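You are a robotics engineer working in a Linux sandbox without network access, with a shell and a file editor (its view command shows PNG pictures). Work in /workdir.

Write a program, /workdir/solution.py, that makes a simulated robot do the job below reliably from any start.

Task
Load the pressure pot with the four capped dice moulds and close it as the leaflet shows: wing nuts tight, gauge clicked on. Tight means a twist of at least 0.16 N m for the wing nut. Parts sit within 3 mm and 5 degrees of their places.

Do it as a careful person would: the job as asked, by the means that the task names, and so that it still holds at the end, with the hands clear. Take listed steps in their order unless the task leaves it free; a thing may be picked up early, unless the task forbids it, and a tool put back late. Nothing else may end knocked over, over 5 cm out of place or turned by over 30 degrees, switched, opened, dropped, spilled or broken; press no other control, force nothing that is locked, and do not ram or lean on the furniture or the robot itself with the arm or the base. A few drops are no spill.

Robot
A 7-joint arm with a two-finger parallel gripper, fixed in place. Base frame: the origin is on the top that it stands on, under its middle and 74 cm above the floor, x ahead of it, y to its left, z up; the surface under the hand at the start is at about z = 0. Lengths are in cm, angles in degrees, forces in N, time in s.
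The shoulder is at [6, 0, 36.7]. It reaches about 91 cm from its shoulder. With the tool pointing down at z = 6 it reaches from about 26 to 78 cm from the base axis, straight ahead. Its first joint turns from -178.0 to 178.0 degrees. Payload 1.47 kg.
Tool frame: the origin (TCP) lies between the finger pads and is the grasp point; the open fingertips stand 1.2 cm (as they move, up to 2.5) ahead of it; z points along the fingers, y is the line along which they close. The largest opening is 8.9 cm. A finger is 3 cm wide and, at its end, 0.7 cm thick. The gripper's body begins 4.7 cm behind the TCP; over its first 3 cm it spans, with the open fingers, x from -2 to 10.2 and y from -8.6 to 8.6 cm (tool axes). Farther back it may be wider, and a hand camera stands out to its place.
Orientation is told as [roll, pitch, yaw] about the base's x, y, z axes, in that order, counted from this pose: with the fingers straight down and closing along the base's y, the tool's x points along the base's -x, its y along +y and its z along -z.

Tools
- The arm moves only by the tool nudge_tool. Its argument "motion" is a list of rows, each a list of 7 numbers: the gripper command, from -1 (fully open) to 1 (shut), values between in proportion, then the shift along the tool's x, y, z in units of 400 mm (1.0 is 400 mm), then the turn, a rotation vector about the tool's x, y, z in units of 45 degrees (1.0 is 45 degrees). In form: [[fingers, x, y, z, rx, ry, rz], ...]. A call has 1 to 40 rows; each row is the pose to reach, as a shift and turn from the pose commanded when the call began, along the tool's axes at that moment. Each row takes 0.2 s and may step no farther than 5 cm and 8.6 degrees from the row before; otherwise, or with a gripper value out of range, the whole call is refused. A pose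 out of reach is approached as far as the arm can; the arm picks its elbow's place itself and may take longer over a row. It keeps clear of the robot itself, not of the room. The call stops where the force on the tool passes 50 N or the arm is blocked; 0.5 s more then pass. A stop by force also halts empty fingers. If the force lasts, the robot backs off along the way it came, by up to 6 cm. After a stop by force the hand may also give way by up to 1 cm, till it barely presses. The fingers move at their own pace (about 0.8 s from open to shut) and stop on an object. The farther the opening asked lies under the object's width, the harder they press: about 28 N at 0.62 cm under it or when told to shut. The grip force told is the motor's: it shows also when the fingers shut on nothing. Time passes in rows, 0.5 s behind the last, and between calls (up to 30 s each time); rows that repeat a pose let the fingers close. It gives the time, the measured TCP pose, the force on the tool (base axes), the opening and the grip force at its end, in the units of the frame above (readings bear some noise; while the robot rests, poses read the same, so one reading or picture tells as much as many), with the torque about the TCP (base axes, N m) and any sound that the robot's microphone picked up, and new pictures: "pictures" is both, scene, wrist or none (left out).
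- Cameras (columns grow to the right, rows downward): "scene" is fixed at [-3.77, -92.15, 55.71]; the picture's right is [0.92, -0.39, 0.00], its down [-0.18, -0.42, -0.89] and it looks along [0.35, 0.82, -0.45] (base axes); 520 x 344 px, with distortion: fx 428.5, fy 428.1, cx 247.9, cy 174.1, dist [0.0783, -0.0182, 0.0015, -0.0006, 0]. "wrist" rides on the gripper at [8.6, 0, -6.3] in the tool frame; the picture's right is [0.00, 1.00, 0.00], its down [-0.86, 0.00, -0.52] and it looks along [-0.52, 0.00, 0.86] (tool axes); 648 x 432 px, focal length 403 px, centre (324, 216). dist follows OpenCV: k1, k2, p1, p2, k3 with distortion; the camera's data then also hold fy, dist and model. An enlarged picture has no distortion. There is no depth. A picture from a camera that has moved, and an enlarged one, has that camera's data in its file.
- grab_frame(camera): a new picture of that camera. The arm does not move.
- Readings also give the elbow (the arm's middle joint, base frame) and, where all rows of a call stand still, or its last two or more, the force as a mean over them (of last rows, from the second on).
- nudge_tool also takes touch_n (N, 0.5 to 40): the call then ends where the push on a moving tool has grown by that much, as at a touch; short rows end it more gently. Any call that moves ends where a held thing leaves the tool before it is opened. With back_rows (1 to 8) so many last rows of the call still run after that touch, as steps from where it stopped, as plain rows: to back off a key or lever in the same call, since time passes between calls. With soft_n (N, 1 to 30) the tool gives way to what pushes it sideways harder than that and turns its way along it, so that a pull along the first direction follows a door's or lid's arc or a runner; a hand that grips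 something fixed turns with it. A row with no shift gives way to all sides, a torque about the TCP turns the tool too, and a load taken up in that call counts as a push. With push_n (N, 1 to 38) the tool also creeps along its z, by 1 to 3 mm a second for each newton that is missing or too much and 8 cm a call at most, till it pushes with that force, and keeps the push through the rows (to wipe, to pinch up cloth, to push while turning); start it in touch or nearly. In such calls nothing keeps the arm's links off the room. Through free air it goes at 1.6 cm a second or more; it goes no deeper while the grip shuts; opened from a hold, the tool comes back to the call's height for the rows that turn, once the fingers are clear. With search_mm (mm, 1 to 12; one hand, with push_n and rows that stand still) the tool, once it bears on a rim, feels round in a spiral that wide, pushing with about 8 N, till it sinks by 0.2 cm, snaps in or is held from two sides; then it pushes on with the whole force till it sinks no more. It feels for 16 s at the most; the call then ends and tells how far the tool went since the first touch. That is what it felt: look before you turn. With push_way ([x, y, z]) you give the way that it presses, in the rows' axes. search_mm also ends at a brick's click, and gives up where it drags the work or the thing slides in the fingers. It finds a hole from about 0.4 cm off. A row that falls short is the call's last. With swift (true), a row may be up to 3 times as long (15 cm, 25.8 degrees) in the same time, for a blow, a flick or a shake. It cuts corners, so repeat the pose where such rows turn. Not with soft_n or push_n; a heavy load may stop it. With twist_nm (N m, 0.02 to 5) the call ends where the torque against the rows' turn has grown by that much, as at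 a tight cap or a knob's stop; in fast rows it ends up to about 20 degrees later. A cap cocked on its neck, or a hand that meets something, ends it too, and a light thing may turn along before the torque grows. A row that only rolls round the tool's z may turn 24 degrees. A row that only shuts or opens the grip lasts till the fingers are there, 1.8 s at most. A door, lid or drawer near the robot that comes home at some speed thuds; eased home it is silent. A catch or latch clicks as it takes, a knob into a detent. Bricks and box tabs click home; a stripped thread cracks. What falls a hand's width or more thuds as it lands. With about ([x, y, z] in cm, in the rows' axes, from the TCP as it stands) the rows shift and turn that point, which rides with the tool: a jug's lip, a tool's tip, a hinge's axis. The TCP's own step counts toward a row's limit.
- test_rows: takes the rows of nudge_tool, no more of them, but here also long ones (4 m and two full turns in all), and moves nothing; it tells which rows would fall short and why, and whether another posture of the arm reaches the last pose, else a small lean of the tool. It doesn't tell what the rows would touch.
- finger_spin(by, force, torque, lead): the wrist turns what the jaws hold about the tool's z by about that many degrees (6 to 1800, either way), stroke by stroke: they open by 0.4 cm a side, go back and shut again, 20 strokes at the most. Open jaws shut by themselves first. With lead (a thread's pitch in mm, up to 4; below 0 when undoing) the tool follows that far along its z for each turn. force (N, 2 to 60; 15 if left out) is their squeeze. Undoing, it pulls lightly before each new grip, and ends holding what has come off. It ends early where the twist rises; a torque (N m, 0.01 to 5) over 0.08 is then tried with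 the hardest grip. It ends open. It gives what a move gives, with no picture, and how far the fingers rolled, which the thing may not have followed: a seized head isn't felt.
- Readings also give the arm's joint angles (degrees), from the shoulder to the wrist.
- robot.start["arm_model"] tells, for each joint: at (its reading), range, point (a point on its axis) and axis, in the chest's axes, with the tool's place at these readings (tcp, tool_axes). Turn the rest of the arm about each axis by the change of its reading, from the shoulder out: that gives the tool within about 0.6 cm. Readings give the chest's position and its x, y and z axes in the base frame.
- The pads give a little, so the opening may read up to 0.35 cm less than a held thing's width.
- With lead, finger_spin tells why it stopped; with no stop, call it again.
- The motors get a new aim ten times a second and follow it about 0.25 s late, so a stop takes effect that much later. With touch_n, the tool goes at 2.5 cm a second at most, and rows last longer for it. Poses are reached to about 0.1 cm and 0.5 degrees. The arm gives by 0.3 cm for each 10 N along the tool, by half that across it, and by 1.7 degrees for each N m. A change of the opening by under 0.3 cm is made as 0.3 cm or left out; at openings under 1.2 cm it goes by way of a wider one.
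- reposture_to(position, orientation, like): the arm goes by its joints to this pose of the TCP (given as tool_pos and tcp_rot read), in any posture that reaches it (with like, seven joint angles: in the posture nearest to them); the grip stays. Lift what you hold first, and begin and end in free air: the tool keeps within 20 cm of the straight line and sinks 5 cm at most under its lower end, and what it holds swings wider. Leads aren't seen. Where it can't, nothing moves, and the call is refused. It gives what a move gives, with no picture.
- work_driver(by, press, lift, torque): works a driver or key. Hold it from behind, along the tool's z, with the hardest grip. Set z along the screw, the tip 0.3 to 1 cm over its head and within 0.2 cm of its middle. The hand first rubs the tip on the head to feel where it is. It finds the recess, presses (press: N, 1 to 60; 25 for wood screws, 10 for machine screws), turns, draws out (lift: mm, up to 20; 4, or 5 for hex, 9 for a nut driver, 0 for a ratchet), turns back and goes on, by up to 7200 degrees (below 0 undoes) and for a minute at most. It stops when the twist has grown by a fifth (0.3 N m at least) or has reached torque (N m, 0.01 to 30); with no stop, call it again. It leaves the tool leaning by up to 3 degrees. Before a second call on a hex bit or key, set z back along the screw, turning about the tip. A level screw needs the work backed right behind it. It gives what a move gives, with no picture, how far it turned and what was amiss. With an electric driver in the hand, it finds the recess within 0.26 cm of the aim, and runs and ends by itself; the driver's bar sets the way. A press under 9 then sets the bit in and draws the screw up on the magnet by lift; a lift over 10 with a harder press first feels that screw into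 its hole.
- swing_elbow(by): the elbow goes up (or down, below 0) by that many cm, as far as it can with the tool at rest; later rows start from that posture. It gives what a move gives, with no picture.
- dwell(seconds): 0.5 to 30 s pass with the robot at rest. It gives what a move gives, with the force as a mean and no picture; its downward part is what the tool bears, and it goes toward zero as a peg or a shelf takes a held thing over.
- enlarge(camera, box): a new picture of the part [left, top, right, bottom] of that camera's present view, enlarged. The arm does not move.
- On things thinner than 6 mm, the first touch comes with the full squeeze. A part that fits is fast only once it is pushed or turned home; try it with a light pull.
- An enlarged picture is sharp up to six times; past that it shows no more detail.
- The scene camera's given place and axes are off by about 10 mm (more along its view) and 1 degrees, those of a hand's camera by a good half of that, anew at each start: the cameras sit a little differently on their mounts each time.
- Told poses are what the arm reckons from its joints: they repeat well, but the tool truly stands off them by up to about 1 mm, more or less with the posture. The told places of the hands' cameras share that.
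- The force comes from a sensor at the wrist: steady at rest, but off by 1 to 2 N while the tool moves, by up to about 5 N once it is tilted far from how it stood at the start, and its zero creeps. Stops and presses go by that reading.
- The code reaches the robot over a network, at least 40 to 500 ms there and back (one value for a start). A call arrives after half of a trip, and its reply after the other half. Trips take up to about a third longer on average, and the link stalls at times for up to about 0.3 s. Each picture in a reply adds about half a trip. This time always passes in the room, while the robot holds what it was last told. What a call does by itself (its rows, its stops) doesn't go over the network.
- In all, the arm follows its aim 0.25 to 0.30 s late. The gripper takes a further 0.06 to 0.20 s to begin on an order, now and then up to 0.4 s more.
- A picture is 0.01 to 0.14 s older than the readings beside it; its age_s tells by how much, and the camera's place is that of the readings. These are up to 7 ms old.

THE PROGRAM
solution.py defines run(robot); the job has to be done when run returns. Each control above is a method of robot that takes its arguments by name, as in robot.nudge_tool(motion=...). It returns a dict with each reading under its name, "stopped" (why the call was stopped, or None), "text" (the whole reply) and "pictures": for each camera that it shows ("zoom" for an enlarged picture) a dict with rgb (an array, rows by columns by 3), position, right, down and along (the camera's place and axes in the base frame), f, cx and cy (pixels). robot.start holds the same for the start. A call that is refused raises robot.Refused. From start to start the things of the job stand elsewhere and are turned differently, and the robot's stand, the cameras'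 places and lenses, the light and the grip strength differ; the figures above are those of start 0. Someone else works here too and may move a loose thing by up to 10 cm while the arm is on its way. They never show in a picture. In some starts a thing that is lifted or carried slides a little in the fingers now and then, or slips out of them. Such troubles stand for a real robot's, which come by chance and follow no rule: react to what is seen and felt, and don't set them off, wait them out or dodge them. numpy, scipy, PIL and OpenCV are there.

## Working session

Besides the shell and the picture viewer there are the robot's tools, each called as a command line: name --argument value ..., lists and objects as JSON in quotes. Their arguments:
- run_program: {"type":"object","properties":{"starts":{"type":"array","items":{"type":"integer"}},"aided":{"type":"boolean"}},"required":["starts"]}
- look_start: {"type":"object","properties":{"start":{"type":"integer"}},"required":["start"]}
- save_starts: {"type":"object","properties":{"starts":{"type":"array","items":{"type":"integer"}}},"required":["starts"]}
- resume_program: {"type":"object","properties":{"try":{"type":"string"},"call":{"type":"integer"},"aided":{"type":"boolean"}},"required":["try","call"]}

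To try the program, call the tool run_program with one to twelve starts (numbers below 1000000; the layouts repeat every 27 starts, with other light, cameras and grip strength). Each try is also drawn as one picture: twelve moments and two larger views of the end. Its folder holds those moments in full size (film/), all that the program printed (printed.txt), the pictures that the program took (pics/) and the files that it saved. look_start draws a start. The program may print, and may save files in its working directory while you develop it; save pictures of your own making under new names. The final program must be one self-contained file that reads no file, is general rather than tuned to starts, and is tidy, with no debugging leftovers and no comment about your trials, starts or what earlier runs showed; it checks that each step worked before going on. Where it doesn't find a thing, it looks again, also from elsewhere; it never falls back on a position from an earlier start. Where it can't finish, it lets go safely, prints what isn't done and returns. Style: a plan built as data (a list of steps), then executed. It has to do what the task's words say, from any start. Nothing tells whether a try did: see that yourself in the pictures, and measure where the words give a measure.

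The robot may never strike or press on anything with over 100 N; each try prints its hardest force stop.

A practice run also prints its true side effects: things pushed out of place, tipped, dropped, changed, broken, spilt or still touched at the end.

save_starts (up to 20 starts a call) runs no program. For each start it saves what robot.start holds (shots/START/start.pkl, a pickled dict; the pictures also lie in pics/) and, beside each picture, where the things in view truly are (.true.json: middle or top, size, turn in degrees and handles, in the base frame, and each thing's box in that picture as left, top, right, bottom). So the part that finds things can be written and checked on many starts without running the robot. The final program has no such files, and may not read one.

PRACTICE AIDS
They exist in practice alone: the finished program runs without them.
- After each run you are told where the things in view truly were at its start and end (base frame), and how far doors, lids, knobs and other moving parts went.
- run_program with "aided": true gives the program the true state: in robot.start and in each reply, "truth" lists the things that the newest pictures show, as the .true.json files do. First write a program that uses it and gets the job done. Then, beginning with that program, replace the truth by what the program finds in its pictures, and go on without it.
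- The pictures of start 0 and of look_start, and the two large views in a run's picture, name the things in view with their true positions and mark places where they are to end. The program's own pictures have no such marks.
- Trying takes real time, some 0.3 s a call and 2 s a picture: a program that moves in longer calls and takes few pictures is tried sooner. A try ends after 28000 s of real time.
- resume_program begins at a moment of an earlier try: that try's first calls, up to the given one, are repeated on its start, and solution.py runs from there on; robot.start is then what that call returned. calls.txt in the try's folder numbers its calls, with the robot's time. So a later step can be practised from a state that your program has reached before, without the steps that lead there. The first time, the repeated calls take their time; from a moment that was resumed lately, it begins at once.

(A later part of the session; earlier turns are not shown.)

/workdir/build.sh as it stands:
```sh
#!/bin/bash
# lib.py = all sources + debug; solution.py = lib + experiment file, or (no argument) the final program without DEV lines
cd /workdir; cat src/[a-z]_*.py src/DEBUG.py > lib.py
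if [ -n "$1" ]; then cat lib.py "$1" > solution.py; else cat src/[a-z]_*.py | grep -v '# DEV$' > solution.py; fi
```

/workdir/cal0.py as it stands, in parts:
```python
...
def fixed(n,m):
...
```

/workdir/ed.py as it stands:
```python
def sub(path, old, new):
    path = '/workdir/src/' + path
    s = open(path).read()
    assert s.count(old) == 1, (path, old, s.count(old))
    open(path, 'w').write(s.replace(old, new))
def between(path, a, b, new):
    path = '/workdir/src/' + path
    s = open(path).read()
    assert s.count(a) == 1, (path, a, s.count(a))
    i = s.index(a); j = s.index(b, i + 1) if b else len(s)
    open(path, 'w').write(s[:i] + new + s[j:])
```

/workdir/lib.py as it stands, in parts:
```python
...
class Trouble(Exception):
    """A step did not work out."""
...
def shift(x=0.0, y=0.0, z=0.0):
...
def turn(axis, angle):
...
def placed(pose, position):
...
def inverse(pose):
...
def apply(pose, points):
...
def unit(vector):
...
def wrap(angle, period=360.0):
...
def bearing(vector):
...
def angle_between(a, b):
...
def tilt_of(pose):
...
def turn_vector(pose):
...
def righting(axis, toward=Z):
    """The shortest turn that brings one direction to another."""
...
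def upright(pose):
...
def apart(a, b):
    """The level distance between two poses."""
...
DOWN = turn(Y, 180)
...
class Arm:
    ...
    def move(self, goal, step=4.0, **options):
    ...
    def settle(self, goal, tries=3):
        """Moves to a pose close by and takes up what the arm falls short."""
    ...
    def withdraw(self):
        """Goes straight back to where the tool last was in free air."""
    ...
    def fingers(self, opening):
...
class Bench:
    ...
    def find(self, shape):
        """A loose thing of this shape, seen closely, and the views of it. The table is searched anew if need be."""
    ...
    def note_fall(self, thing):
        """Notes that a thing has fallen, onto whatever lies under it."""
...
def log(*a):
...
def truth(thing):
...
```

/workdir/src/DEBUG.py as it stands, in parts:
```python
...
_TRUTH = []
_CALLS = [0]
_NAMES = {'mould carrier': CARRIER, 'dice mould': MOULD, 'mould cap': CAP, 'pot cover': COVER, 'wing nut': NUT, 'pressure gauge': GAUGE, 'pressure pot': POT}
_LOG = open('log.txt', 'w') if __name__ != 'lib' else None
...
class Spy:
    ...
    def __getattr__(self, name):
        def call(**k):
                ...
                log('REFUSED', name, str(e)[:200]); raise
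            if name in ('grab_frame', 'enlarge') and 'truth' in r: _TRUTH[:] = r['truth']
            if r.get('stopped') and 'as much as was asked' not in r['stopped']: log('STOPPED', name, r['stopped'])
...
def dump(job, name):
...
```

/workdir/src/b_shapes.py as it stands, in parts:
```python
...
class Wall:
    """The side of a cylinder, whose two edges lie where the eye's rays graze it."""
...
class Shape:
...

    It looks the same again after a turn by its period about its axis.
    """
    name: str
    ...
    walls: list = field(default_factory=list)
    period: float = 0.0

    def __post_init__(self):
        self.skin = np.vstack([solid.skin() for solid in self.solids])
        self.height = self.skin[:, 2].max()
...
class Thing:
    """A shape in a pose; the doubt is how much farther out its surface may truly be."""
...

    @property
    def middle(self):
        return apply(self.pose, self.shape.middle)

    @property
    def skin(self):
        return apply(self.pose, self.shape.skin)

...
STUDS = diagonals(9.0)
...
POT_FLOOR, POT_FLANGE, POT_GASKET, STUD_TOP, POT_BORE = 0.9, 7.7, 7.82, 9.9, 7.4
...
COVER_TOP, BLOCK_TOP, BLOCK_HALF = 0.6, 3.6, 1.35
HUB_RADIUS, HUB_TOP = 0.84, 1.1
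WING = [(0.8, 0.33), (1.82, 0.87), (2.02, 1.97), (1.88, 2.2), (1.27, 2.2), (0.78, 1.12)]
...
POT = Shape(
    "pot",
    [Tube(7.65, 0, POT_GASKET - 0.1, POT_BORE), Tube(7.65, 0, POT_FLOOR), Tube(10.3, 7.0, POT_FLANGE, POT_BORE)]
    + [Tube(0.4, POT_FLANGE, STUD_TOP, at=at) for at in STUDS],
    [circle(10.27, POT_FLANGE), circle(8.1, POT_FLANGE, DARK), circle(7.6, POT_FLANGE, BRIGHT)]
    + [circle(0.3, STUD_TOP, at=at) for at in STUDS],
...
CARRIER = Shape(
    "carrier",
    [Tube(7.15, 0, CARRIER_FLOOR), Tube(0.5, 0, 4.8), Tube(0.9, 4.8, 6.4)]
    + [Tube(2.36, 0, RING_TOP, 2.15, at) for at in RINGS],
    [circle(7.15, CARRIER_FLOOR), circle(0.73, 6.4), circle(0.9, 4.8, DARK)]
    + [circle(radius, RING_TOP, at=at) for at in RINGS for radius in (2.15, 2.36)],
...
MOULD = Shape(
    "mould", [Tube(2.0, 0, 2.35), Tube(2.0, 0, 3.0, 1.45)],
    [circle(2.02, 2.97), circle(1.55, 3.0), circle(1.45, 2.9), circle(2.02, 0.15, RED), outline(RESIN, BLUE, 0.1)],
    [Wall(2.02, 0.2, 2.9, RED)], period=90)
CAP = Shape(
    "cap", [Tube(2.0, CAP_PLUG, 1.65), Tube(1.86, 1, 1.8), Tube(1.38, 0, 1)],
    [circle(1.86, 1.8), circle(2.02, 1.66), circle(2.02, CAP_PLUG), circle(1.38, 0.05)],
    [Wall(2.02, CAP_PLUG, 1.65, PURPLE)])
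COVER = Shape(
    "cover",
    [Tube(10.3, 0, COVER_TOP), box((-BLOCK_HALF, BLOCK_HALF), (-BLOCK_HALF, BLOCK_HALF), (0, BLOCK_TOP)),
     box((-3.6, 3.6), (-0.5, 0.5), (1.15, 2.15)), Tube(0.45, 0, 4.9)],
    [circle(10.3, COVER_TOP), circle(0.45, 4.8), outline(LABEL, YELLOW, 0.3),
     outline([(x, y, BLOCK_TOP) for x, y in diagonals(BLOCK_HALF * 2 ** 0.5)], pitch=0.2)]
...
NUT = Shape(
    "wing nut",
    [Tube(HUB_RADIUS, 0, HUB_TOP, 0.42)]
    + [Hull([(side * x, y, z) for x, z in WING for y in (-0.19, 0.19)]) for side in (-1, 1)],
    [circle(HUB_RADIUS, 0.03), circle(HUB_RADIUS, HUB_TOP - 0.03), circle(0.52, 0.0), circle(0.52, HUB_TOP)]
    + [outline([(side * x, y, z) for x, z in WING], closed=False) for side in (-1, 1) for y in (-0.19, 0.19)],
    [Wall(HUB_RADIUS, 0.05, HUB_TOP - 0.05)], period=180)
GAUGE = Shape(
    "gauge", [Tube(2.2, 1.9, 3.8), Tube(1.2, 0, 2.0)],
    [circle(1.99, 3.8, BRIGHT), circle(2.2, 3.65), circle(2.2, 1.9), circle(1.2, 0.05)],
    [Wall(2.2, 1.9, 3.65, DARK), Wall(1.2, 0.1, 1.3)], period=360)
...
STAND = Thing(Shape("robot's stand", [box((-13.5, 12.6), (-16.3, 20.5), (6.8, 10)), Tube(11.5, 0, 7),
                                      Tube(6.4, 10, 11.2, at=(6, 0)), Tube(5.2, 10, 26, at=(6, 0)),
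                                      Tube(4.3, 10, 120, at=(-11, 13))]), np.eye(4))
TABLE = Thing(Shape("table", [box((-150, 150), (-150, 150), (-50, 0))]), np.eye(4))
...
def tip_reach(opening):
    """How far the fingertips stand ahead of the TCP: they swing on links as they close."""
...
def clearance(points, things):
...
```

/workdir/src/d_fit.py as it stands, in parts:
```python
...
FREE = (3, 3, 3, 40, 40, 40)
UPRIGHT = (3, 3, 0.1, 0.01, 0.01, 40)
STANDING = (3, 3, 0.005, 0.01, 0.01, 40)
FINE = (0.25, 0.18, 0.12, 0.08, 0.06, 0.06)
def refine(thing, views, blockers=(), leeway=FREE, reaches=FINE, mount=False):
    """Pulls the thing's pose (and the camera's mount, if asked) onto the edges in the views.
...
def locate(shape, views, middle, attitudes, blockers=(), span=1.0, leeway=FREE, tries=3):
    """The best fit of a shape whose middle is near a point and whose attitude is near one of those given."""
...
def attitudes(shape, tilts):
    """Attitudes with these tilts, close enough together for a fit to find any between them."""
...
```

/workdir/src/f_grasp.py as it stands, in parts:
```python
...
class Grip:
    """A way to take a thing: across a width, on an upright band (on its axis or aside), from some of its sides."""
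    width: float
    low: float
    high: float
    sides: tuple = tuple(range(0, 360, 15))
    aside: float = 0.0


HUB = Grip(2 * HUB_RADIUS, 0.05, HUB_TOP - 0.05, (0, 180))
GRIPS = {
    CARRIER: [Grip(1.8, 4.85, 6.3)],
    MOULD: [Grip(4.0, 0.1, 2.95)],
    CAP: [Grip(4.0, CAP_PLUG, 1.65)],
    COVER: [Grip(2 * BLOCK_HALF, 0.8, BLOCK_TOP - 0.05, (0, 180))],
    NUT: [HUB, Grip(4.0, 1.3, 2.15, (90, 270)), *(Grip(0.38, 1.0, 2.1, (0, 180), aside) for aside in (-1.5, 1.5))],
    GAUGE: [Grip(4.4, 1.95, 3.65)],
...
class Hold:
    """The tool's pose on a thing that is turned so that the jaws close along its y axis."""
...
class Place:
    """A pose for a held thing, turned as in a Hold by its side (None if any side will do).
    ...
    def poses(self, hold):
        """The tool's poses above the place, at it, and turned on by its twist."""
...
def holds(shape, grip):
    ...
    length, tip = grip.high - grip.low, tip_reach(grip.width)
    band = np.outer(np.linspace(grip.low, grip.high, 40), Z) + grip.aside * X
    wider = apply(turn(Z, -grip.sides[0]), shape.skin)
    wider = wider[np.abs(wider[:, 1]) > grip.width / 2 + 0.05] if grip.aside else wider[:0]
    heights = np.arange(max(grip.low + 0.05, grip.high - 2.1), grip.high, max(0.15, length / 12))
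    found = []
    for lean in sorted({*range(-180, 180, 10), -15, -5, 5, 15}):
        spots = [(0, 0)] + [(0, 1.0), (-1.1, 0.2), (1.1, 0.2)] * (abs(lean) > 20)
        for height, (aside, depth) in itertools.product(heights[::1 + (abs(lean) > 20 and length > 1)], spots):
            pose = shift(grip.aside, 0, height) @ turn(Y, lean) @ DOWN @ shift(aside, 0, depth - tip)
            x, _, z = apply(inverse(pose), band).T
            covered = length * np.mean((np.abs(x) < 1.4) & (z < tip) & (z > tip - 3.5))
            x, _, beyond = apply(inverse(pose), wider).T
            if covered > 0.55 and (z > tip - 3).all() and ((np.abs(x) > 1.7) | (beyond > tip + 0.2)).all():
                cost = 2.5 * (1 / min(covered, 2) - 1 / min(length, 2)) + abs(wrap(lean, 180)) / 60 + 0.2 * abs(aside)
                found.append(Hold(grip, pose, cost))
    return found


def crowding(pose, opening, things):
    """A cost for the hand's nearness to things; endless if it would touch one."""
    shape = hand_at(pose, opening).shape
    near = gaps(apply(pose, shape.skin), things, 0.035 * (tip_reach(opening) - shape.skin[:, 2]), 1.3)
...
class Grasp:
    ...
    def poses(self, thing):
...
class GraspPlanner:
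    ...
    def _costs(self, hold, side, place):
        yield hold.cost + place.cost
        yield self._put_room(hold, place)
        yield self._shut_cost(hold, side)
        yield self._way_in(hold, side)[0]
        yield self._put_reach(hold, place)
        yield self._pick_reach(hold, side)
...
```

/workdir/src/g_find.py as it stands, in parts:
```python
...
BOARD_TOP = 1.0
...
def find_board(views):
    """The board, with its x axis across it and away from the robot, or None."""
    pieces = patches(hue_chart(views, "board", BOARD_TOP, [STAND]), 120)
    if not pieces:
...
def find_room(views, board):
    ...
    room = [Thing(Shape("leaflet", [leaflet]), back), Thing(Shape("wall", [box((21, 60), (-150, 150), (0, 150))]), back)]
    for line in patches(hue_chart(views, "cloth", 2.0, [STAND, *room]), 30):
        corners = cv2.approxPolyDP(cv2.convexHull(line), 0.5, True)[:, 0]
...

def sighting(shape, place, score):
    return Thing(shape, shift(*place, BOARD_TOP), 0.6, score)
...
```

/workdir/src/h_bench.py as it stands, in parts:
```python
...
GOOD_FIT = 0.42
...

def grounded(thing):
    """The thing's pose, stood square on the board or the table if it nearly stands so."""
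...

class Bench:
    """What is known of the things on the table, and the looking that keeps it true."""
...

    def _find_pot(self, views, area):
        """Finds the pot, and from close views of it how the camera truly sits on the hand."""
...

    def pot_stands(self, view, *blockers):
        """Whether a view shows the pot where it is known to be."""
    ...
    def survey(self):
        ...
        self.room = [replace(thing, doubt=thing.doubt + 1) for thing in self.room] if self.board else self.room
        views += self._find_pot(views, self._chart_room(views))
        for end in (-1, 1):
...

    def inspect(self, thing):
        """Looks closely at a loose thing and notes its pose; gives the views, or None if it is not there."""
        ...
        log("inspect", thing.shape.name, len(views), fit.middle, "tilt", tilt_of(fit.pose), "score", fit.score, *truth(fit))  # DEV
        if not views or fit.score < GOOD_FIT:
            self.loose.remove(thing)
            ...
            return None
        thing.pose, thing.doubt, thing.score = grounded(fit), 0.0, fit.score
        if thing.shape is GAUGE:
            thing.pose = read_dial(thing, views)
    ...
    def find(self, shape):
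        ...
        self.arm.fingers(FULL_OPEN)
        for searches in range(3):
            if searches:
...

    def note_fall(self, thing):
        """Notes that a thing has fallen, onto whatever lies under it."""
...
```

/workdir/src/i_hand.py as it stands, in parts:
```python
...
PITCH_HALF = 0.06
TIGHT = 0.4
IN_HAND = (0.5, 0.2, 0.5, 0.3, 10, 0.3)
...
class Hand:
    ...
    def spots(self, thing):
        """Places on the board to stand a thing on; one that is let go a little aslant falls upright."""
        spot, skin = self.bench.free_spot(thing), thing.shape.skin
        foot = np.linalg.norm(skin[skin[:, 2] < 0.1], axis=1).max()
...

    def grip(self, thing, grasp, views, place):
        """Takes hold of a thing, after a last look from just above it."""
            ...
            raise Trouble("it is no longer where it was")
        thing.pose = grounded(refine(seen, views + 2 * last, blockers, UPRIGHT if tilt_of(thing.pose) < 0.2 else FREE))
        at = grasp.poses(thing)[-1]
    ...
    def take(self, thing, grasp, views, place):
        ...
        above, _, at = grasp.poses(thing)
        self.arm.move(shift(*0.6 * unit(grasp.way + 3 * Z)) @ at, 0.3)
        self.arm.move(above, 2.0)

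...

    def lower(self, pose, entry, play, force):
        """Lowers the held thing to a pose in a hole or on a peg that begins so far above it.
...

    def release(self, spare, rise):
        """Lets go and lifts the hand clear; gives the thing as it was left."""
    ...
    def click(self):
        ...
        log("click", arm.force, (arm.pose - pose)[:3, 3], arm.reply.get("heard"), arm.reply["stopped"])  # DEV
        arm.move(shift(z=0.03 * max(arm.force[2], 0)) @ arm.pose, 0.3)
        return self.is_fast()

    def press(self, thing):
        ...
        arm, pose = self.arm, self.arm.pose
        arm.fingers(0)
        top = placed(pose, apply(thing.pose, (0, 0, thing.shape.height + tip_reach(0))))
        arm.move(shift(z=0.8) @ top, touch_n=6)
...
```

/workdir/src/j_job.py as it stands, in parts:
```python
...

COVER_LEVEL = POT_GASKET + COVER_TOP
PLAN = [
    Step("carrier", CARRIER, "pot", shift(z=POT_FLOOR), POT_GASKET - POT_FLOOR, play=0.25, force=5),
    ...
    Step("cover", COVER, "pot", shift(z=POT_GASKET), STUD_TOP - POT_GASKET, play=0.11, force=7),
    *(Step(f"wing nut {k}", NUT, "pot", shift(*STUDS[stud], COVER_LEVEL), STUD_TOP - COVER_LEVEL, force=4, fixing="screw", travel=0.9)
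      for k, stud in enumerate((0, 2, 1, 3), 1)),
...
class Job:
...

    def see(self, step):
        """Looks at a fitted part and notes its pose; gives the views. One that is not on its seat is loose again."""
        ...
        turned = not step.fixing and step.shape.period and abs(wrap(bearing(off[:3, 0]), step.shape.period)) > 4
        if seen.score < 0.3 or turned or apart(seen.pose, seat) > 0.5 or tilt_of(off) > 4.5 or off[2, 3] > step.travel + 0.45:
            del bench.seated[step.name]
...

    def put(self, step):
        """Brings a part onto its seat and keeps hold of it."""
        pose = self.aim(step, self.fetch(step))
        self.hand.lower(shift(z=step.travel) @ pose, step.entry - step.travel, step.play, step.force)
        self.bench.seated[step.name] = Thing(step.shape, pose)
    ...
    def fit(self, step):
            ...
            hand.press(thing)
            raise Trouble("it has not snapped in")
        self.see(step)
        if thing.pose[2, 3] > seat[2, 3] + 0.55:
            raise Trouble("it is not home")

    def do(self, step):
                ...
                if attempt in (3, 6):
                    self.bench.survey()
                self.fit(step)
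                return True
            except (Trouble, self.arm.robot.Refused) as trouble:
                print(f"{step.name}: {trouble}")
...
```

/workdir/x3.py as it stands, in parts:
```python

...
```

```bash
cd /workdir && python - <<'E'
from ed import *
# shapes: resting sides
sub('b_shapes.py','''    It looks the same again after a turn by its period about its axis.
    """''','''    It looks the same again after a turn by its period about its axis. When at rest, one of its rests points down.
    """''')
sub('b_shapes.py','''    period: float = 0.0

    def __post''','''    period: float = 0.0
    rests: tuple = (-Z, Z)

    def __post''')
sub('b_shapes.py','''    @property
    def bounds(self):''','''    @property
    def underside(self):
        """The direction of the resting side that is nearest to facing down."""
        return min((self.pose[:3, :3] @ rest for rest in self.shape.rests), key=lambda rest: rest[2])

    @property
    def bounds(self):''')
sub('b_shapes.py','''    [Wall(HUB_RADIUS, 0.05, HUB_TOP - 0.05)], period=180)''','''    [Wall(HUB_RADIUS, 0.05, HUB_TOP - 0.05)], period=180,
    rests=(-Z, Z, *((x, side * y, z) for side in (-1, 1) for x, y, z in ((-0.31, 0.95, 0), (0.31, 0.95, 0), (0, 0.857, 0.515)))))''')
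sub('d_fit.py','''UPRIGHT = (3, 3, 0.1, 0.01, 0.01, 40)
''','')
# grips
sub('f_grasp.py','''    """A way to take a thing: across a width, on an upright band (on its axis or aside), from some of its sides."""''',
'''    """A way to take a thing: across a width, on an upright band (on its axis or aside), from some of its sides.

    With a skew, the two pads meet it so far to either side of the band.
    """''')
sub('f_grasp.py','''    aside: float = 0.0


HUB''','''    aside: float = 0.0
    skew: float = 0.0


HUB''')
sub('f_grasp.py','''    NUT: [HUB, Grip(4.0, 1.3, 2.15, (90, 270)), *(''','''    NUT: [HUB, Grip(4.0, 1.3, 2.15, (90, 270)), Grip(3.95, 1.5, 2.15, (72, 108, 252, 288), skew=0.55),
          *(''')
between('f_grasp.py','''    band = np.outer(np.linspace(grip.low''','''def crowding''','''    band = np.outer(np.linspace(grip.low, grip.high, 40), Z) + grip.aside * X
    bands = [band - grip.skew * X, band + grip.skew * X]
    wider = apply(turn(Z, -grip.sides[0]), shape.skin)
    wider = wider[np.abs(wider[:, 1]) > grip.width / 2 + 0.05] if grip.aside else wider[:0]
    heights = np.arange(max(grip.low + 0.05, grip.high - 2.1), grip.high, max(0.15, length / 12))
    found = []
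    for lean in sorted({*range(-180, 180, 10), -15, -5, 5, 15}):
        spots = [(0, 0)] + [(0, 1.0), (-1.1, 0.2), (1.1, 0.2)] * (abs(lean) > 20)
        spots = [(aside, depth) for aside in (-0.8, 0, 0.8) for depth in (0.62, 0.7)] if grip.skew else spots
        for height, (aside, depth) in itertools.product(heights[::1 + (abs(lean) > 20 and length > 1)], spots):
            pose = shift(grip.aside, 0, height) @ turn(Y, lean) @ DOWN @ shift(aside, 0, depth - tip)
            x, _, z = apply(inverse(pose), bands).T
            covered = length * np.mean((np.abs(x) < 1.4) & (z < tip) & (z > tip - 3.5), 0).min()
            x, _, beyond = apply(inverse(pose), wider).T
            if covered > 0.55 and (z > tip - 3).all() and ((np.abs(x) > 1.7) | (beyond > tip + 0.2)).all():
                cost = 2.5 * (1 / min(covered, 2) - 1 / min(length, 2)) + abs(wrap(lean, 180)) / 60 + 0.2 * abs(aside)
                found.append(Hold(grip, pose, cost))
    return found


''')
# finding
sub('g_find.py','BOARD_TOP, [STAND]), 120)','BOARD_TOP, [STAND]), 600)')
sub('g_find.py','''    for line in patches(hue_chart(views, "cloth", 2.0, [STAND, *room]), 30):''','''    cloth, shaded = (hue_chart(views, hue, 2.0, [STAND, *room]) for hue in ("cloth", "board"))
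    for line in patches(cloth + shaded * (gap_chart(board, 0.5) > 3), 30):''')
between('g_find.py','def sighting(',None,'''def find_rough(shape, views, blockers, area, count, level=BOARD_TOP):
    """The likeliest places of things on a level: by their colour, or where edges of all directions lie together."""
    if shape in HUES:
        chart = blurred(hue_chart(views, shape, level + shape.height / 2, blockers), 1.3)
        found = peaks(chart * area, 0.2, 3.6, count)
    else:
        total, looks = 0, 0
        for view in views:
            edges, seen = edge_chart(view, level + 0.5, blockers)
            total = total + seen * (blurred(np.abs(edges), 0.9) - np.hypot(blurred(edges.real, 0.9), blurred(edges.imag, 0.9)))
            looks = looks + seen
        found = peaks(total / np.maximum(looks, 1) * area, 0.06, 3.2, count)
    return [Thing(shape, shift(*place, level), 0.6, score) for place, score in found]
''')
# bench
between('h_bench.py','def grounded(thing):','class Bench','''def rested(thing, level):
    """The thing turned onto the nearest of its resting sides and laid on a level."""
    middle = shift(*thing.middle)
    pose = middle @ righting(thing.underside, -Z) @ inverse(middle) @ thing.pose
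    return Thing(thing.shape, shift(z=level - apply(pose, thing.shape.skin)[:, 2].min()) @ pose)


''')
between('h_bench.py','    def _find_pot(self','    def pot_stands','''    def _fit_pot(self, views, mount=False):
        """Notes where the views show the pot, if they show it clearly; says whether they do."""
        anchor, blockers = replace(self.anchor), self.things(self.anchor)
        refine(anchor, views, blockers, STANDING, (2, 0.6, 0.3, 0.3, *FINE), mount)
        turned = [refine(replace(anchor, pose=anchor.pose @ turn(Z, angle)), views[-4:], blockers, SHIFTED, [0.2])
                  for angle in range(-44, 45, 2)]
        anchor = refine(max(turned, key=lambda fit: fit.score), views, blockers, STANDING, mount=mount)
        log("pot", anchor.pose[:3, 3], bearing(anchor.pose[:3, 0]), anchor.score, "moved", (anchor.pose - self.anchor.pose)[:2, 3], bearing((inverse(self.anchor.pose) @ anchor.pose)[:3, 0]), "mount", self.arm.mount[:3, 3], turn_vector(self.arm.mount), *truth(anchor))  # DEV
        if anchor.score > GOOD_FIT:
            self.carry_along(self.anchor, anchor.pose)
        return anchor.score > GOOD_FIT

    def _find_pot(self, views, area):
        """Finds the pot, and at first from close views of it how the camera truly sits on the hand."""
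        first = not self.seated
        like = self.board.pose @ turn(Z, -90) if first else self.anchor.pose
        shape, level = (POT, BOARD_TOP) if first else (self.anchor.shape, like[2, 3])
        found = find_round(shape, views, self.room, area, level)
        if not found:
            raise Trouble("the pot is not in sight")
        self.seated.setdefault("pot", replace(found, doubt=0.0))
        self.carry_along(self.anchor, aligned(found.pose, like, POT.period))
        close = self.looks(self.anchor, 4, 27, leans=(15, 35, 50), margin=50)
        clear = self._fit_pot(views + close, first)
        if clear and first:
            for x, y in STUDS[::2]:
                rim = apply(self.pot.pose, [(0.8 * x, 0.8 * y, STUD_TOP), (x, y, POT_GASKET)])
                close += filter(None, [self.look(rim, 17, close[4:], (25, 40), 50, [self.pot])])
            clear = self._fit_pot(views + close, first)
        self.carry_along(self.anchor, aligned(self.anchor.pose, like, POT.period))
        if not clear:
            if first:
                self.seated.clear()
            raise Trouble("the pot is not clearly seen")
        return close

    def follow_pot(self):
        """Notes whether the pot has shifted or turned; the table is searched anew if it is not about there."""
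        if not self.seated or not self._fit_pot(self.looks(self.anchor, 2, 27, leans=(8, 25), margin=50)):
            self.survey()

''')
between('h_bench.py','        views += self._find_pot(views, self._chart_room(views))','    def inspect','''        close = self._find_pot(views, self._chart_room(views))
        for end in (-1, 1):
            spot = apply(self.board.pose, [(-4, end * 44, BOARD_TOP)])
            views += filter(None, [self.look(spot, 48, leans=(8, 25), margin=100)])
        area = self._chart_room(views + close)
        self.loose = []
        for shape in (COVER, CARRIER, MOULD, CAP, GAUGE, NUT):
            missing = self.needed[shape] - sum(part.shape is shape for part in self.seated.values())
            if missing:
                self.loose += self._search(shape, missing, views + close, area)
        log("survey", [(t.shape.name[:3], *t.pose[:2, 3].round(0).astype(int).tolist(), round(float(t.score), 2)) for t in self.loose])  # DEV

    def _unclaimed(self, shape, area, things, z):
        """The part of an area that no known thing takes up and where this shape was not sought in vain."""
        area = area & np.all([gap_chart(thing, z) > 0.8 for thing in things], 0)
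        return area & np.all([np.linalg.norm(GRID - place, axis=2) > 1.5 for other, place in self.false if other is shape], 0)

    def _search(self, shape, count, views, area):
        """The likeliest places of so many things of a shape on the table."""
        blockers = self.things(TABLE, self.board)
        area = self._unclaimed(shape, area & (np.linalg.norm(GRID - self.pot.pose[:2, 3], axis=2) > 8), blockers, 2.0)
        found = find_round(shape, views, blockers, area) if shape in RIMS else None
        if found and found.score > GOOD_FIT:
            return [found]
        return [] if shape in (COVER, CARRIER) else find_rough(shape, views, blockers, area, count)

    def _search_pot(self, shape):
        """The likeliest places of a thing that has fallen into the pot or onto its cover."""
        views = self.looks(self.anchor, 3, 27, leans=(8, 15), margin=50)
        level = self.pot.pose[2, 3] + (COVER_LEVEL if "cover" in self.seated else POT_FLOOR + MOULD.height / 2)
        others = [part for part in self.seated.values() if part.shape is shape or "cover" in self.seated]
        area = self._unclaimed(shape, np.linalg.norm(GRID - self.pot.pose[:2, 3], axis=2) < 10, others, level + 1.2)
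        return find_rough(shape, views, [], area, 2, level)

    def fit(self, thing, views, span):
        """The thing's pose as the views show it: resting on the board or the table, or any other way."""
        shape, blockers, fits = thing.shape, self.things(thing, TABLE), []
        blockers = [other for other in blockers if not other.doubt or apart(other.pose, thing.pose) > 3]
        for tilts, tries in (((0,), 3), ((25, 50, 90, 120, 180), 12)):
            free = locate(shape, views, thing.middle, [thing.pose, *attitudes(shape, tilts)], blockers, span, tries=tries)
            sunk = clearance(free.skin, [TABLE, self.board]) < -0.5
            fits.append((free.score - 0.3 * sunk, free))
            for rest in (rested(free, level) for level in (BOARD_TOP, 0.0)):
                if abs(rest.middle[2] - free.middle[2]) < 0.7:
                    near = np.linalg.norm(rest.skin - free.skin, axis=1).max() < 0.25
                    spins = [spin @ rest.pose for spin in attitudes(shape, (0,))]
                    rest = locate(shape, views, rest.middle, spins, blockers, span / 2, STANDING)
                    fits.append((rest.score + (0.15 if near else 0.07), rest))
            if max(fit.score for _, fit in fits) > 0.66 or shape in (COVER, CARRIER):
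                break
        log("  fits", [(round(float(m), 2), round(float(f.score), 2), round(tilt_of(f.pose))) for m, f in fits])  # DEV
        return max(fits, key=lambda fit: fit[0])[1]

''')
sub('h_bench.py','''        if not views or fit.score < GOOD_FIT:''','''        known = any(part.shape is thing.shape and np.linalg.norm(part.middle - fit.middle) < 1.5 for part in self.seated.values())
        if not views or known or fit.score < GOOD_FIT:''')
sub('h_bench.py','grounded(fit), 0.0','fit.pose, 0.0')
sub('h_bench.py','''        if thing.shape is GAUGE:''','''        if thing.shape is GAUGE and tilt_of(thing.pose) < 20:''')
between('h_bench.py','''        for searches in range(3):''','''    def note_fall''','''        for search in range(4):
            if search == 2 and shape not in (COVER, CARRIER):
                self.loose += self._search_pot(shape)
            elif search:
                self.survey()
            for thing in [thing for thing in self.loose if thing.shape is shape]:
                views = thing in self.loose and self.inspect(thing)
                if views:
                    return thing, views
        self.false = []
        raise Trouble(f"no {shape.name} is in sight")

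''')
sub('j_job.py','''COVER_LEVEL = POT_GASKET + COVER_TOP
''','')
sub('b_shapes.py','''HUB_RADIUS, HUB_TOP''' + ''' = 0.84, 1.1''','''COVER_LEVEL = POT_GASKET + COVER_TOP
HUB_RADIUS, HUB_TOP = 0.84, 1.1''')
# hand
between('i_hand.py','''        spot, skin = self.bench.free_spot''','''    def grip(''','''        spot, tilt = self.bench.free_spot(thing), tilt_of(thing.pose)
        tilts = [0] + [-12, 12, -25, 25, -31, 31] * (tilt > 10) + [-90, 90] * (tilt > 105)
        lifts = [shift(z=-apply(turn(X, tilt), thing.shape.skin)[:, 2].min()) for tilt in tilts]
        return [Place(lift @ spot @ turn(Z, heading) @ turn(Y, tilt), 5.0, cost=abs(tilt) / 12)
                for heading in range(0, 360, 45) for tilt, lift in zip(tilts, lifts)]

''')
sub('i_hand.py','''        """Places on the board to stand a thing on; one that is let go a little aslant falls upright."""''',
'''        """Places on the board to stand a thing on. Let go aslant, it falls upright; an overturned one may first be laid flat."""''')
sub('i_hand.py','''grounded(refine(seen, views + 2 * last, blockers, UPRIGHT if tilt_of(thing.pose) < 0.2 else FREE))''',
 '''refine(seen, views + 2 * last, blockers, STANDING if angle_between(thing.underside, -Z) < 0.2 else FREE).pose''')
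sub('i_hand.py','''        self.arm.move(shift(*0.6 * unit(grasp.way + 3 * Z)) @ at, 0.3)
        self.arm.move(above, 2.0)''','''        if self.arm.move(shift(*0.6 * unit(grasp.way + 3 * Z)) @ at, 0.3, touch_n=10 + 10 * thing.shape.radius / 4)["stopped"]:
            self.arm.move(at, 0.3)
            self.bench.loose.append(self.release(grasp.opening - grasp.hold.grip.width, 1.0))
            raise Trouble("it is caught on something")
        self.arm.move(above, 2.0)''')
between('i_hand.py','    def lower(self','    def release(','''    def lower(self, pose, entry, play, force, jams):
        """Lowers the held thing to a pose in a hole or on a peg that begins so far above it.

        Where it lands on a rim, or so many times where it is wedged, it hops to the likeliest spot that is left,
        which lies the way the rim pushes it.
        """
        arm = self.arm
        goal = pose @ inverse(arm.held.pose)
        chance, hint = np.exp(-(HOPS ** 2).sum(1) / 0.03) + 0.01 * np.exp(-(HOPS ** 2).sum(1) / 0.2), 1
        finds = np.linalg.norm(HOPS - HOPS[:, None], axis=2) < play
        if arm.move(shift(z=entry + 0.9) @ goal, touch_n=6)["stopped"]:
            raise Trouble("something is in its way")
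        for _ in range(16):
            aim = shift(*HOPS[(finds @ (chance * hint)).argmax()]) @ goal
            arm.move(shift(z=entry + 0.3) @ aim, 0.3, touch_n=6)
            arm.settle(shift(z=entry + 0.3) @ aim, 1)
            still = arm.lean()
            for _ in range(4):
                arm.move(shift(z=-0.3) @ aim, max(0.07, entry / 30), touch_n=force)
                push = arm.lean(0.12) - still
                landed, aside = (arm.pose - goal)[:3, 3], np.linalg.norm(push[:2])
                log("down", (aim - goal)[:2, 3], landed, push)  # DEV
                if push[2] > 1.5:
                    break
            if landed[2] < 0.1 + min(entry, 1) / 5:
                if aside < 1.5 or not jams:
                    return
                jams -= 1
            chance[np.linalg.norm(HOPS - landed[:2], axis=1) < play] *= 0.15
            hint = np.exp(unit(HOPS - landed[:2]) @ unit(push[:2]) * np.clip(1.5 * aside - 0.6, 0, 3))
            arm.move(shift(z=0.3) @ arm.pose)
        raise Trouble("it does not go in")

''')
sub('i_hand.py','TIGHT = 0.4','TIGHT = 0.35')
sub('j_job.py','step.play, step.force)','step.play, step.force, 0 if step.fixing else 2)')
sub('j_job.py','travel=0.9','travel=0.8')
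sub('j_job.py','''        if seen.score < 0.3 or turned or apart(seen.pose, seat) > 0.5 or tilt_of(off) > 4.5 or off[2, 3] > step.travel + 0.45:''',
'''        astray = apart(seen.pose, seat) > (0.8 if step.fixing else 0.5) or off[2, 3] > step.travel + 0.45
        if seen.score < 0.3 or turned or astray or tilt_of(off) > 4.5:''')
sub('j_job.py','''            raise Trouble("it has not snapped in")
''','''            raise Trouble("it has not snapped in")
        if step.fixing == "screw":
            self.bench.follow_pot()
            thing.pose = placed(thing.pose, self.seat(step)[:3, 3])
''')
sub('j_job.py','''                    self.bench.survey()
''','''                    self.bench.survey()
                elif attempt or not self.bench.seated:
                    self.bench.follow_pot()
''')
E
./build.sh x3.py; cat > t28.py <<'E'
from t26 import *
def show(h,pl,r,t0):
    if not r: print('NONE',round(time.time()-t0,1)); return
    g,p=r; ho=g.hold; at=g.poses(pl.thing)[-1]; put=p.pose@ho.pose
    sg=lambda T: round(angle_between(-T[:3,2],Z)*np.sign(T[2,0]))
    print('w',ho.grip.width,'lean',round(90-bearing(-ho.pose[[0,2],2])),'tip',apply(ho.pose,(0,0,tip_reach(ho.grip.width))),'side',g.side,'open',g.opening,'pick',sg(at),'put',sg(put),'res',round(tilt_of(p.pose)),np.array(list(pl._costs(ho,g.side,p))).round(1),round(time.time()-t0,1))
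if __name__=='__main__':
  for run,name in (('027_start7','wingnut4'),('027_start2','wingnut4')):
    s,b=state(run,name); nut=[t for t in b.loose if t.shape is NUT][0]; h=Hand(None,b)
    for tilt in (90,121):
      for yaw in (0,90,180,270):
        if tilt==90: nut.pose=rested(Thing(NUT,placed(turn(Z,90)@nut.pose,nut.pose[:3,3])),1).pose
        else: nut.pose=rested(Thing(NUT,shift(*nut.pose[:3,3])@turn(Z,yaw+10)@turn(X,121)),1).pose
        t0=time.time(); pl=h.planner(nut); print(run,tilt,nut.middle,end=' '); show(h,pl,pl.grasp(h.spots(nut),GRIPS[NUT]),t0)
E
python t28.py
```

```text
Still running in the background as job /tmp/bash_jobs.1000/828d04f85973 (pid 13996).
```

```bash
sleep 30; cat /tmp/bash_jobs.1000/828d04f85973/stdout /tmp/bash_jobs.1000/828d04f85973/stderr; ps aux | grep t28 | head -3; free -m
```

```text
027_start7 90 [ 17.05 -32.58   1.84] w 3.95 lean 90 tip [-0.62  0.    2.  ] side 72 open 5.95 pick 0 put 65 res 25 [3.6 0.1 0.7 0.1 0.  0. ] 40.5
027_start7 90 [ 16.17 -33.86   1.84] w 3.95 lean 90 tip [-0.62  0.    2.  ] side 72 open 5.95 pick 0 put 65 res 25 [3.6 0.1 0.7 0.1 0.  0. ] 50.5
027_start7 90 [ 17.45 -34.74   1.84] w 3.95 lean 90 tip [-0.62  0.    2.  ] side 72 open 5.95 pick 0 put 65 res 25 [3.6 0.1 0.7 0.1 0.  0. ] 58.8
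027_start7 90 [ 18.33 -33.46   1.84] w 3.95 lean 90 tip [-0.62  0.    2.  ] side 72 open 5.95 pick 0 put 65 res 25 [3.6 0.1 0.7 0.1 0.  0. ] 66.1
027_start7 121 [ 17.42 -34.59   1.73] w 4.0 lean -50 tip [-0.55  0.    0.53] side 270 open 6.0 pick 71 put -25 res 25 [4.4 0.2 3.8 0.8 0.  0.6] 40.3
027_start7 121 [ 18.18 -33.5    1.73] w 4.0 lean 240 tip [-0.38  0.    2.7 ] side 270 open 6.0 pick 1 put -30 res 90 [9.2 0.2 0.8 0.1 0.  0. ] 40.2
027_start7 121 [ 17.09 -32.73   1.73] w 4.0 lean 240 tip [-0.38  0.    2.7 ] side 270 open 6.0 pick 1 put -30 res 90 [9.2 0.2 0.8 0.1 0.  0. ] 34.0
027_start7 121 [ 16.32 -33.82   1.73] w 4.0 lean -50 tip [-0.55  0.    0.53] side 270 open 6.0 pick 71 put -25 res 25 [4.4 0.2 3.8 0.8 0.  0.3] 21.4
027_start2 90 [ 23.02 -48.97   1.84] w 3.95 lean 90 tip [-0.62  0.    2.  ] side 108 open 5.95 pick 0 put 65 res 25 [3.6 0.1 0.7 0.1 0.2 0. ] 34.8
027_start2 90 [ 24.33 -48.13   1.84] w 3.95 lean 90 tip [-0.62  0.    2.  ] side 108 open 5.95 pick 0 put 65 res 25 [3.6 0.1 0.7 0.1 0.2 0. ] 36.0
027_start2 90 [ 23.49 -46.82   1.84] w 3.95 lean 90 tip [-0.62  0.    2.  ] side 108 open 5.95 pick 0 put 65 res 25 [3.6 0.1 0.7 0.1 0.2 0. ] 36.7
027_start2 90 [ 22.18 -47.66   1.84] w 3.95 lean 90 tip [-0.62  0.    2.  ] side 108 open 5.95 pick 0 put 65 res 25 [3.6 0.1 0.7 0.1 0.2 0. ] 36.6
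027_start2 121 [ 23.42 -48.82   1.73] w 4.0 lean 240 tip [-0.38  0.    2.7 ] side 270 open 6.0 pick 1 put -30 res 90 [9.2 0.2 0.8 0.1 0.  0. ] 31.4
027_start2 121 [ 24.18 -47.73   1.73] w 4.0 lean 240 tip [-0.38  0.    2.7 ] side 270 open 6.0 pick 1 put -30 res 90 [9.2 0.2 0.8 0.1 0.  0. ] 30.0
027_start2 121 [ 23.09 -46.97   1.73] w 4.0 lean 240 tip [-0.38  0.    2.7 ] side 270 open 6.0 pick 1 put -30 res 90 [9.2 0.2 0.8 0.1 0.  0. ] 27.8
027_start2 121 [ 22.33 -48.06   1.73] w 4.0 lean -50 tip [-0.55  0.    0.53] side 270 open 6.0 pick 71 put -25 res 25 [4.4 0.2 3.8 0.8 0.  0.2] 20.9
agent    14086  0.0  0.0   4320  2648 ?        S    14:11   0:00 grep t28
               total        used        free      shared  buff/cache   available
Mem:            3984         348        3604          13         262        3636
Swap:              0           0           0
```

```bash
cd /workdir && python - <<'E'
from ed import *
sub('f_grasp.py','''        yield self._put_room(hold, place)
        yield self._shut_cost(hold, side)
        yield self._way_in''','''        yield self._shut_cost(hold, side)
        yield self._put_room(hold, place)
        yield self._way_in''')
sub('i_hand.py','cost=abs(tilt) / 12)','cost=min(abs(tilt), 60) / 12)')
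sub('i_hand.py','touch_n=10 + 10 * thing.shape.radius / 4','touch_n=18')
between('j_job.py','    def see(self','    def put(self','''    def sits(self, step, seen):
        """Whether a part is seen on its seat, or on its way there if it is yet to be fixed."""
        off = inverse(self.seat(step)) @ seen.pose
        log("check", step.name, off[:3, 3], turn_vector(off), seen.score, *truth(seen))  # DEV
        turned = not step.fixing and step.shape.period and abs(wrap(bearing(off[:3, 0]), step.shape.period)) > 4
        astray = np.linalg.norm(off[:2, 3]) > (0.8 if step.fixing else 0.5) or off[2, 3] > step.travel + 0.45
        return seen.score > 0.3 and tilt_of(off) < 4.5 and not turned and not astray

    def see(self, step):
        """Looks at a fitted part and notes its pose; gives the views. One that is not on its seat is loose again."""
        bench, thing, views = self.bench, self.bench.seated[step.name], []
        spins = [thing.pose @ spin for spin in attitudes(step.shape, (0,))] if step.fixing else [thing.pose]
        for _ in range(2):
            views = bench.looks(thing, 2, views=views, leans=(8, 20, 30), margin=2.5)
            seen = locate(step.shape, views, thing.middle, spins, bench.things(thing, TABLE), 0.6, (0.3, 0.3, 0.5, 4, 4, 20))
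            if self.sits(step, seen):
                level = (seen.pose if step.fixing else self.seat(step))[2, 3]
                thing.pose, thing.score = placed(upright(seen.pose), (*seen.pose[:2, 3], level)), seen.score
                return views
        del bench.seated[step.name]
        bench.loose.insert(0, replace(seen, doubt=0.3))
        raise Trouble("it does not sit in its place")

''')
sub('i_hand.py','''        arm.move(shift(z=0.03 * max(arm.force[2], 0)) @ arm.pose, 0.3)
''','''        arm.move(shift(z=0.03 * max(arm.force[2], 0)) @ arm.pose, 0.3)
        log("yaw after click", arm.view() and 0, *truth(arm.load))  # DEV
''')
sub('i_hand.py','''        arm.fingers(0)
''','''        log("yaw before press", arm.view() and 0, *truth(thing))  # DEV
        arm.fingers(0)
''')
E
cat > x4.py <<'E'

def run(robot):
    job = Job(Spy(robot)); bench, hand, arm = job.bench, job.hand, job.arm
    bench.survey()
    T = {}
    hard = []
    for t in _ALL.values():
        sh = _NAMES.get(t['name'])
        if sh in (NUT, CAP, MOULD, GAUGE) and t['tilt'] > 5:
            c = [x for x in bench.loose if x.shape is sh and np.linalg.norm(x.middle[:2] - t['centre'][:2]) < 2.5]
            log('HARD', t['name'], t['centre'], t['tilt'], len(c))
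            hard += c[:1]
    for thing in hard:
        log('=====', thing.shape.name); hand.shunned = []
        if thing not in bench.loose: log('GONE'); continue
        bench.loose.remove(thing); bench.loose.insert(0, thing)
        for k in range(6):
            try:
                arm.withdraw()
                if arm.held: hand.set_down()
                thing, views = bench.find(thing.shape)
                if tilt_of(thing.pose) < 3: log('UP after', k); break
                t0 = time.process_time()
                choice = hand.planner(thing).grasp(hand.spots(thing), GRIPS[thing.shape], 180, hand.shunned)
                if not choice: log('NO GRASP'); dump(job, f'nograsp{k}'); break
                log("REGRASP", choice[0].hold.grip.width, 'pick', 180 - tilt_of(choice[0].poses(thing)[-1]), 'put', 180 - tilt_of(choice[1].pose @ choice[0].hold.pose), 'res', tilt_of(choice[1].pose), 'cpu', time.process_time() - t0)
                hand.take(thing, choice[0], views, choice[1]); hand.set_down(choice[1])
            except Trouble as e:
                log('TROUBLE', e)
                if isinstance(e, Slip): bench.note_fall(e.load)
    log('END')
E
python - <<'E'
from ed import *
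sub('DEBUG.py',"_CALLS = [0]","_CALLS = [0]\n_ALL = {}")
sub('DEBUG.py',"_TRUTH[:] = r['truth']","_TRUTH[:] = r['truth']; _ALL.update({(t['name'], *np.round(t['centre'])): t for t in r['truth']})")
E
./build.sh x4.py; sed -i "s/(0,90,180,270)/(0,)/" t28.py; time python t28.py
```

```text
027_start7 90 [ 17.05 -32.58   1.84] w 3.95 lean 90 tip [-0.62  0.    2.  ] side 72 open 5.95 pick 0 put 65 res 25 [3.6 0.7 0.1 0.1 0.  0. ] 2.9
027_start7 121 [ 17.42 -34.59   1.73] w 4.0 lean 240 tip [-0.38  0.    2.7 ] side 270 open 6.0 pick 1 put -30 res 90 [6.7 0.8 0.2 0.1 0.  0. ] 2.6
027_start2 90 [ 23.02 -48.97   1.84] w 3.95 lean 90 tip [-0.62  0.    2.  ] side 108 open 5.95 pick 0 put 65 res 25 [3.6 0.7 0.1 0.1 0.2 0. ] 1.9
027_start2 121 [ 23.42 -48.82   1.73] w 4.0 lean 240 tip [-0.38  0.    2.7 ] side 270 open 6.0 pick 1 put -30 res 90 [6.7 0.8 0.2 0.1 0.  0. ] 2.6
real	0m10.764s
user	0m10.736s
sys	0m0.212s
```

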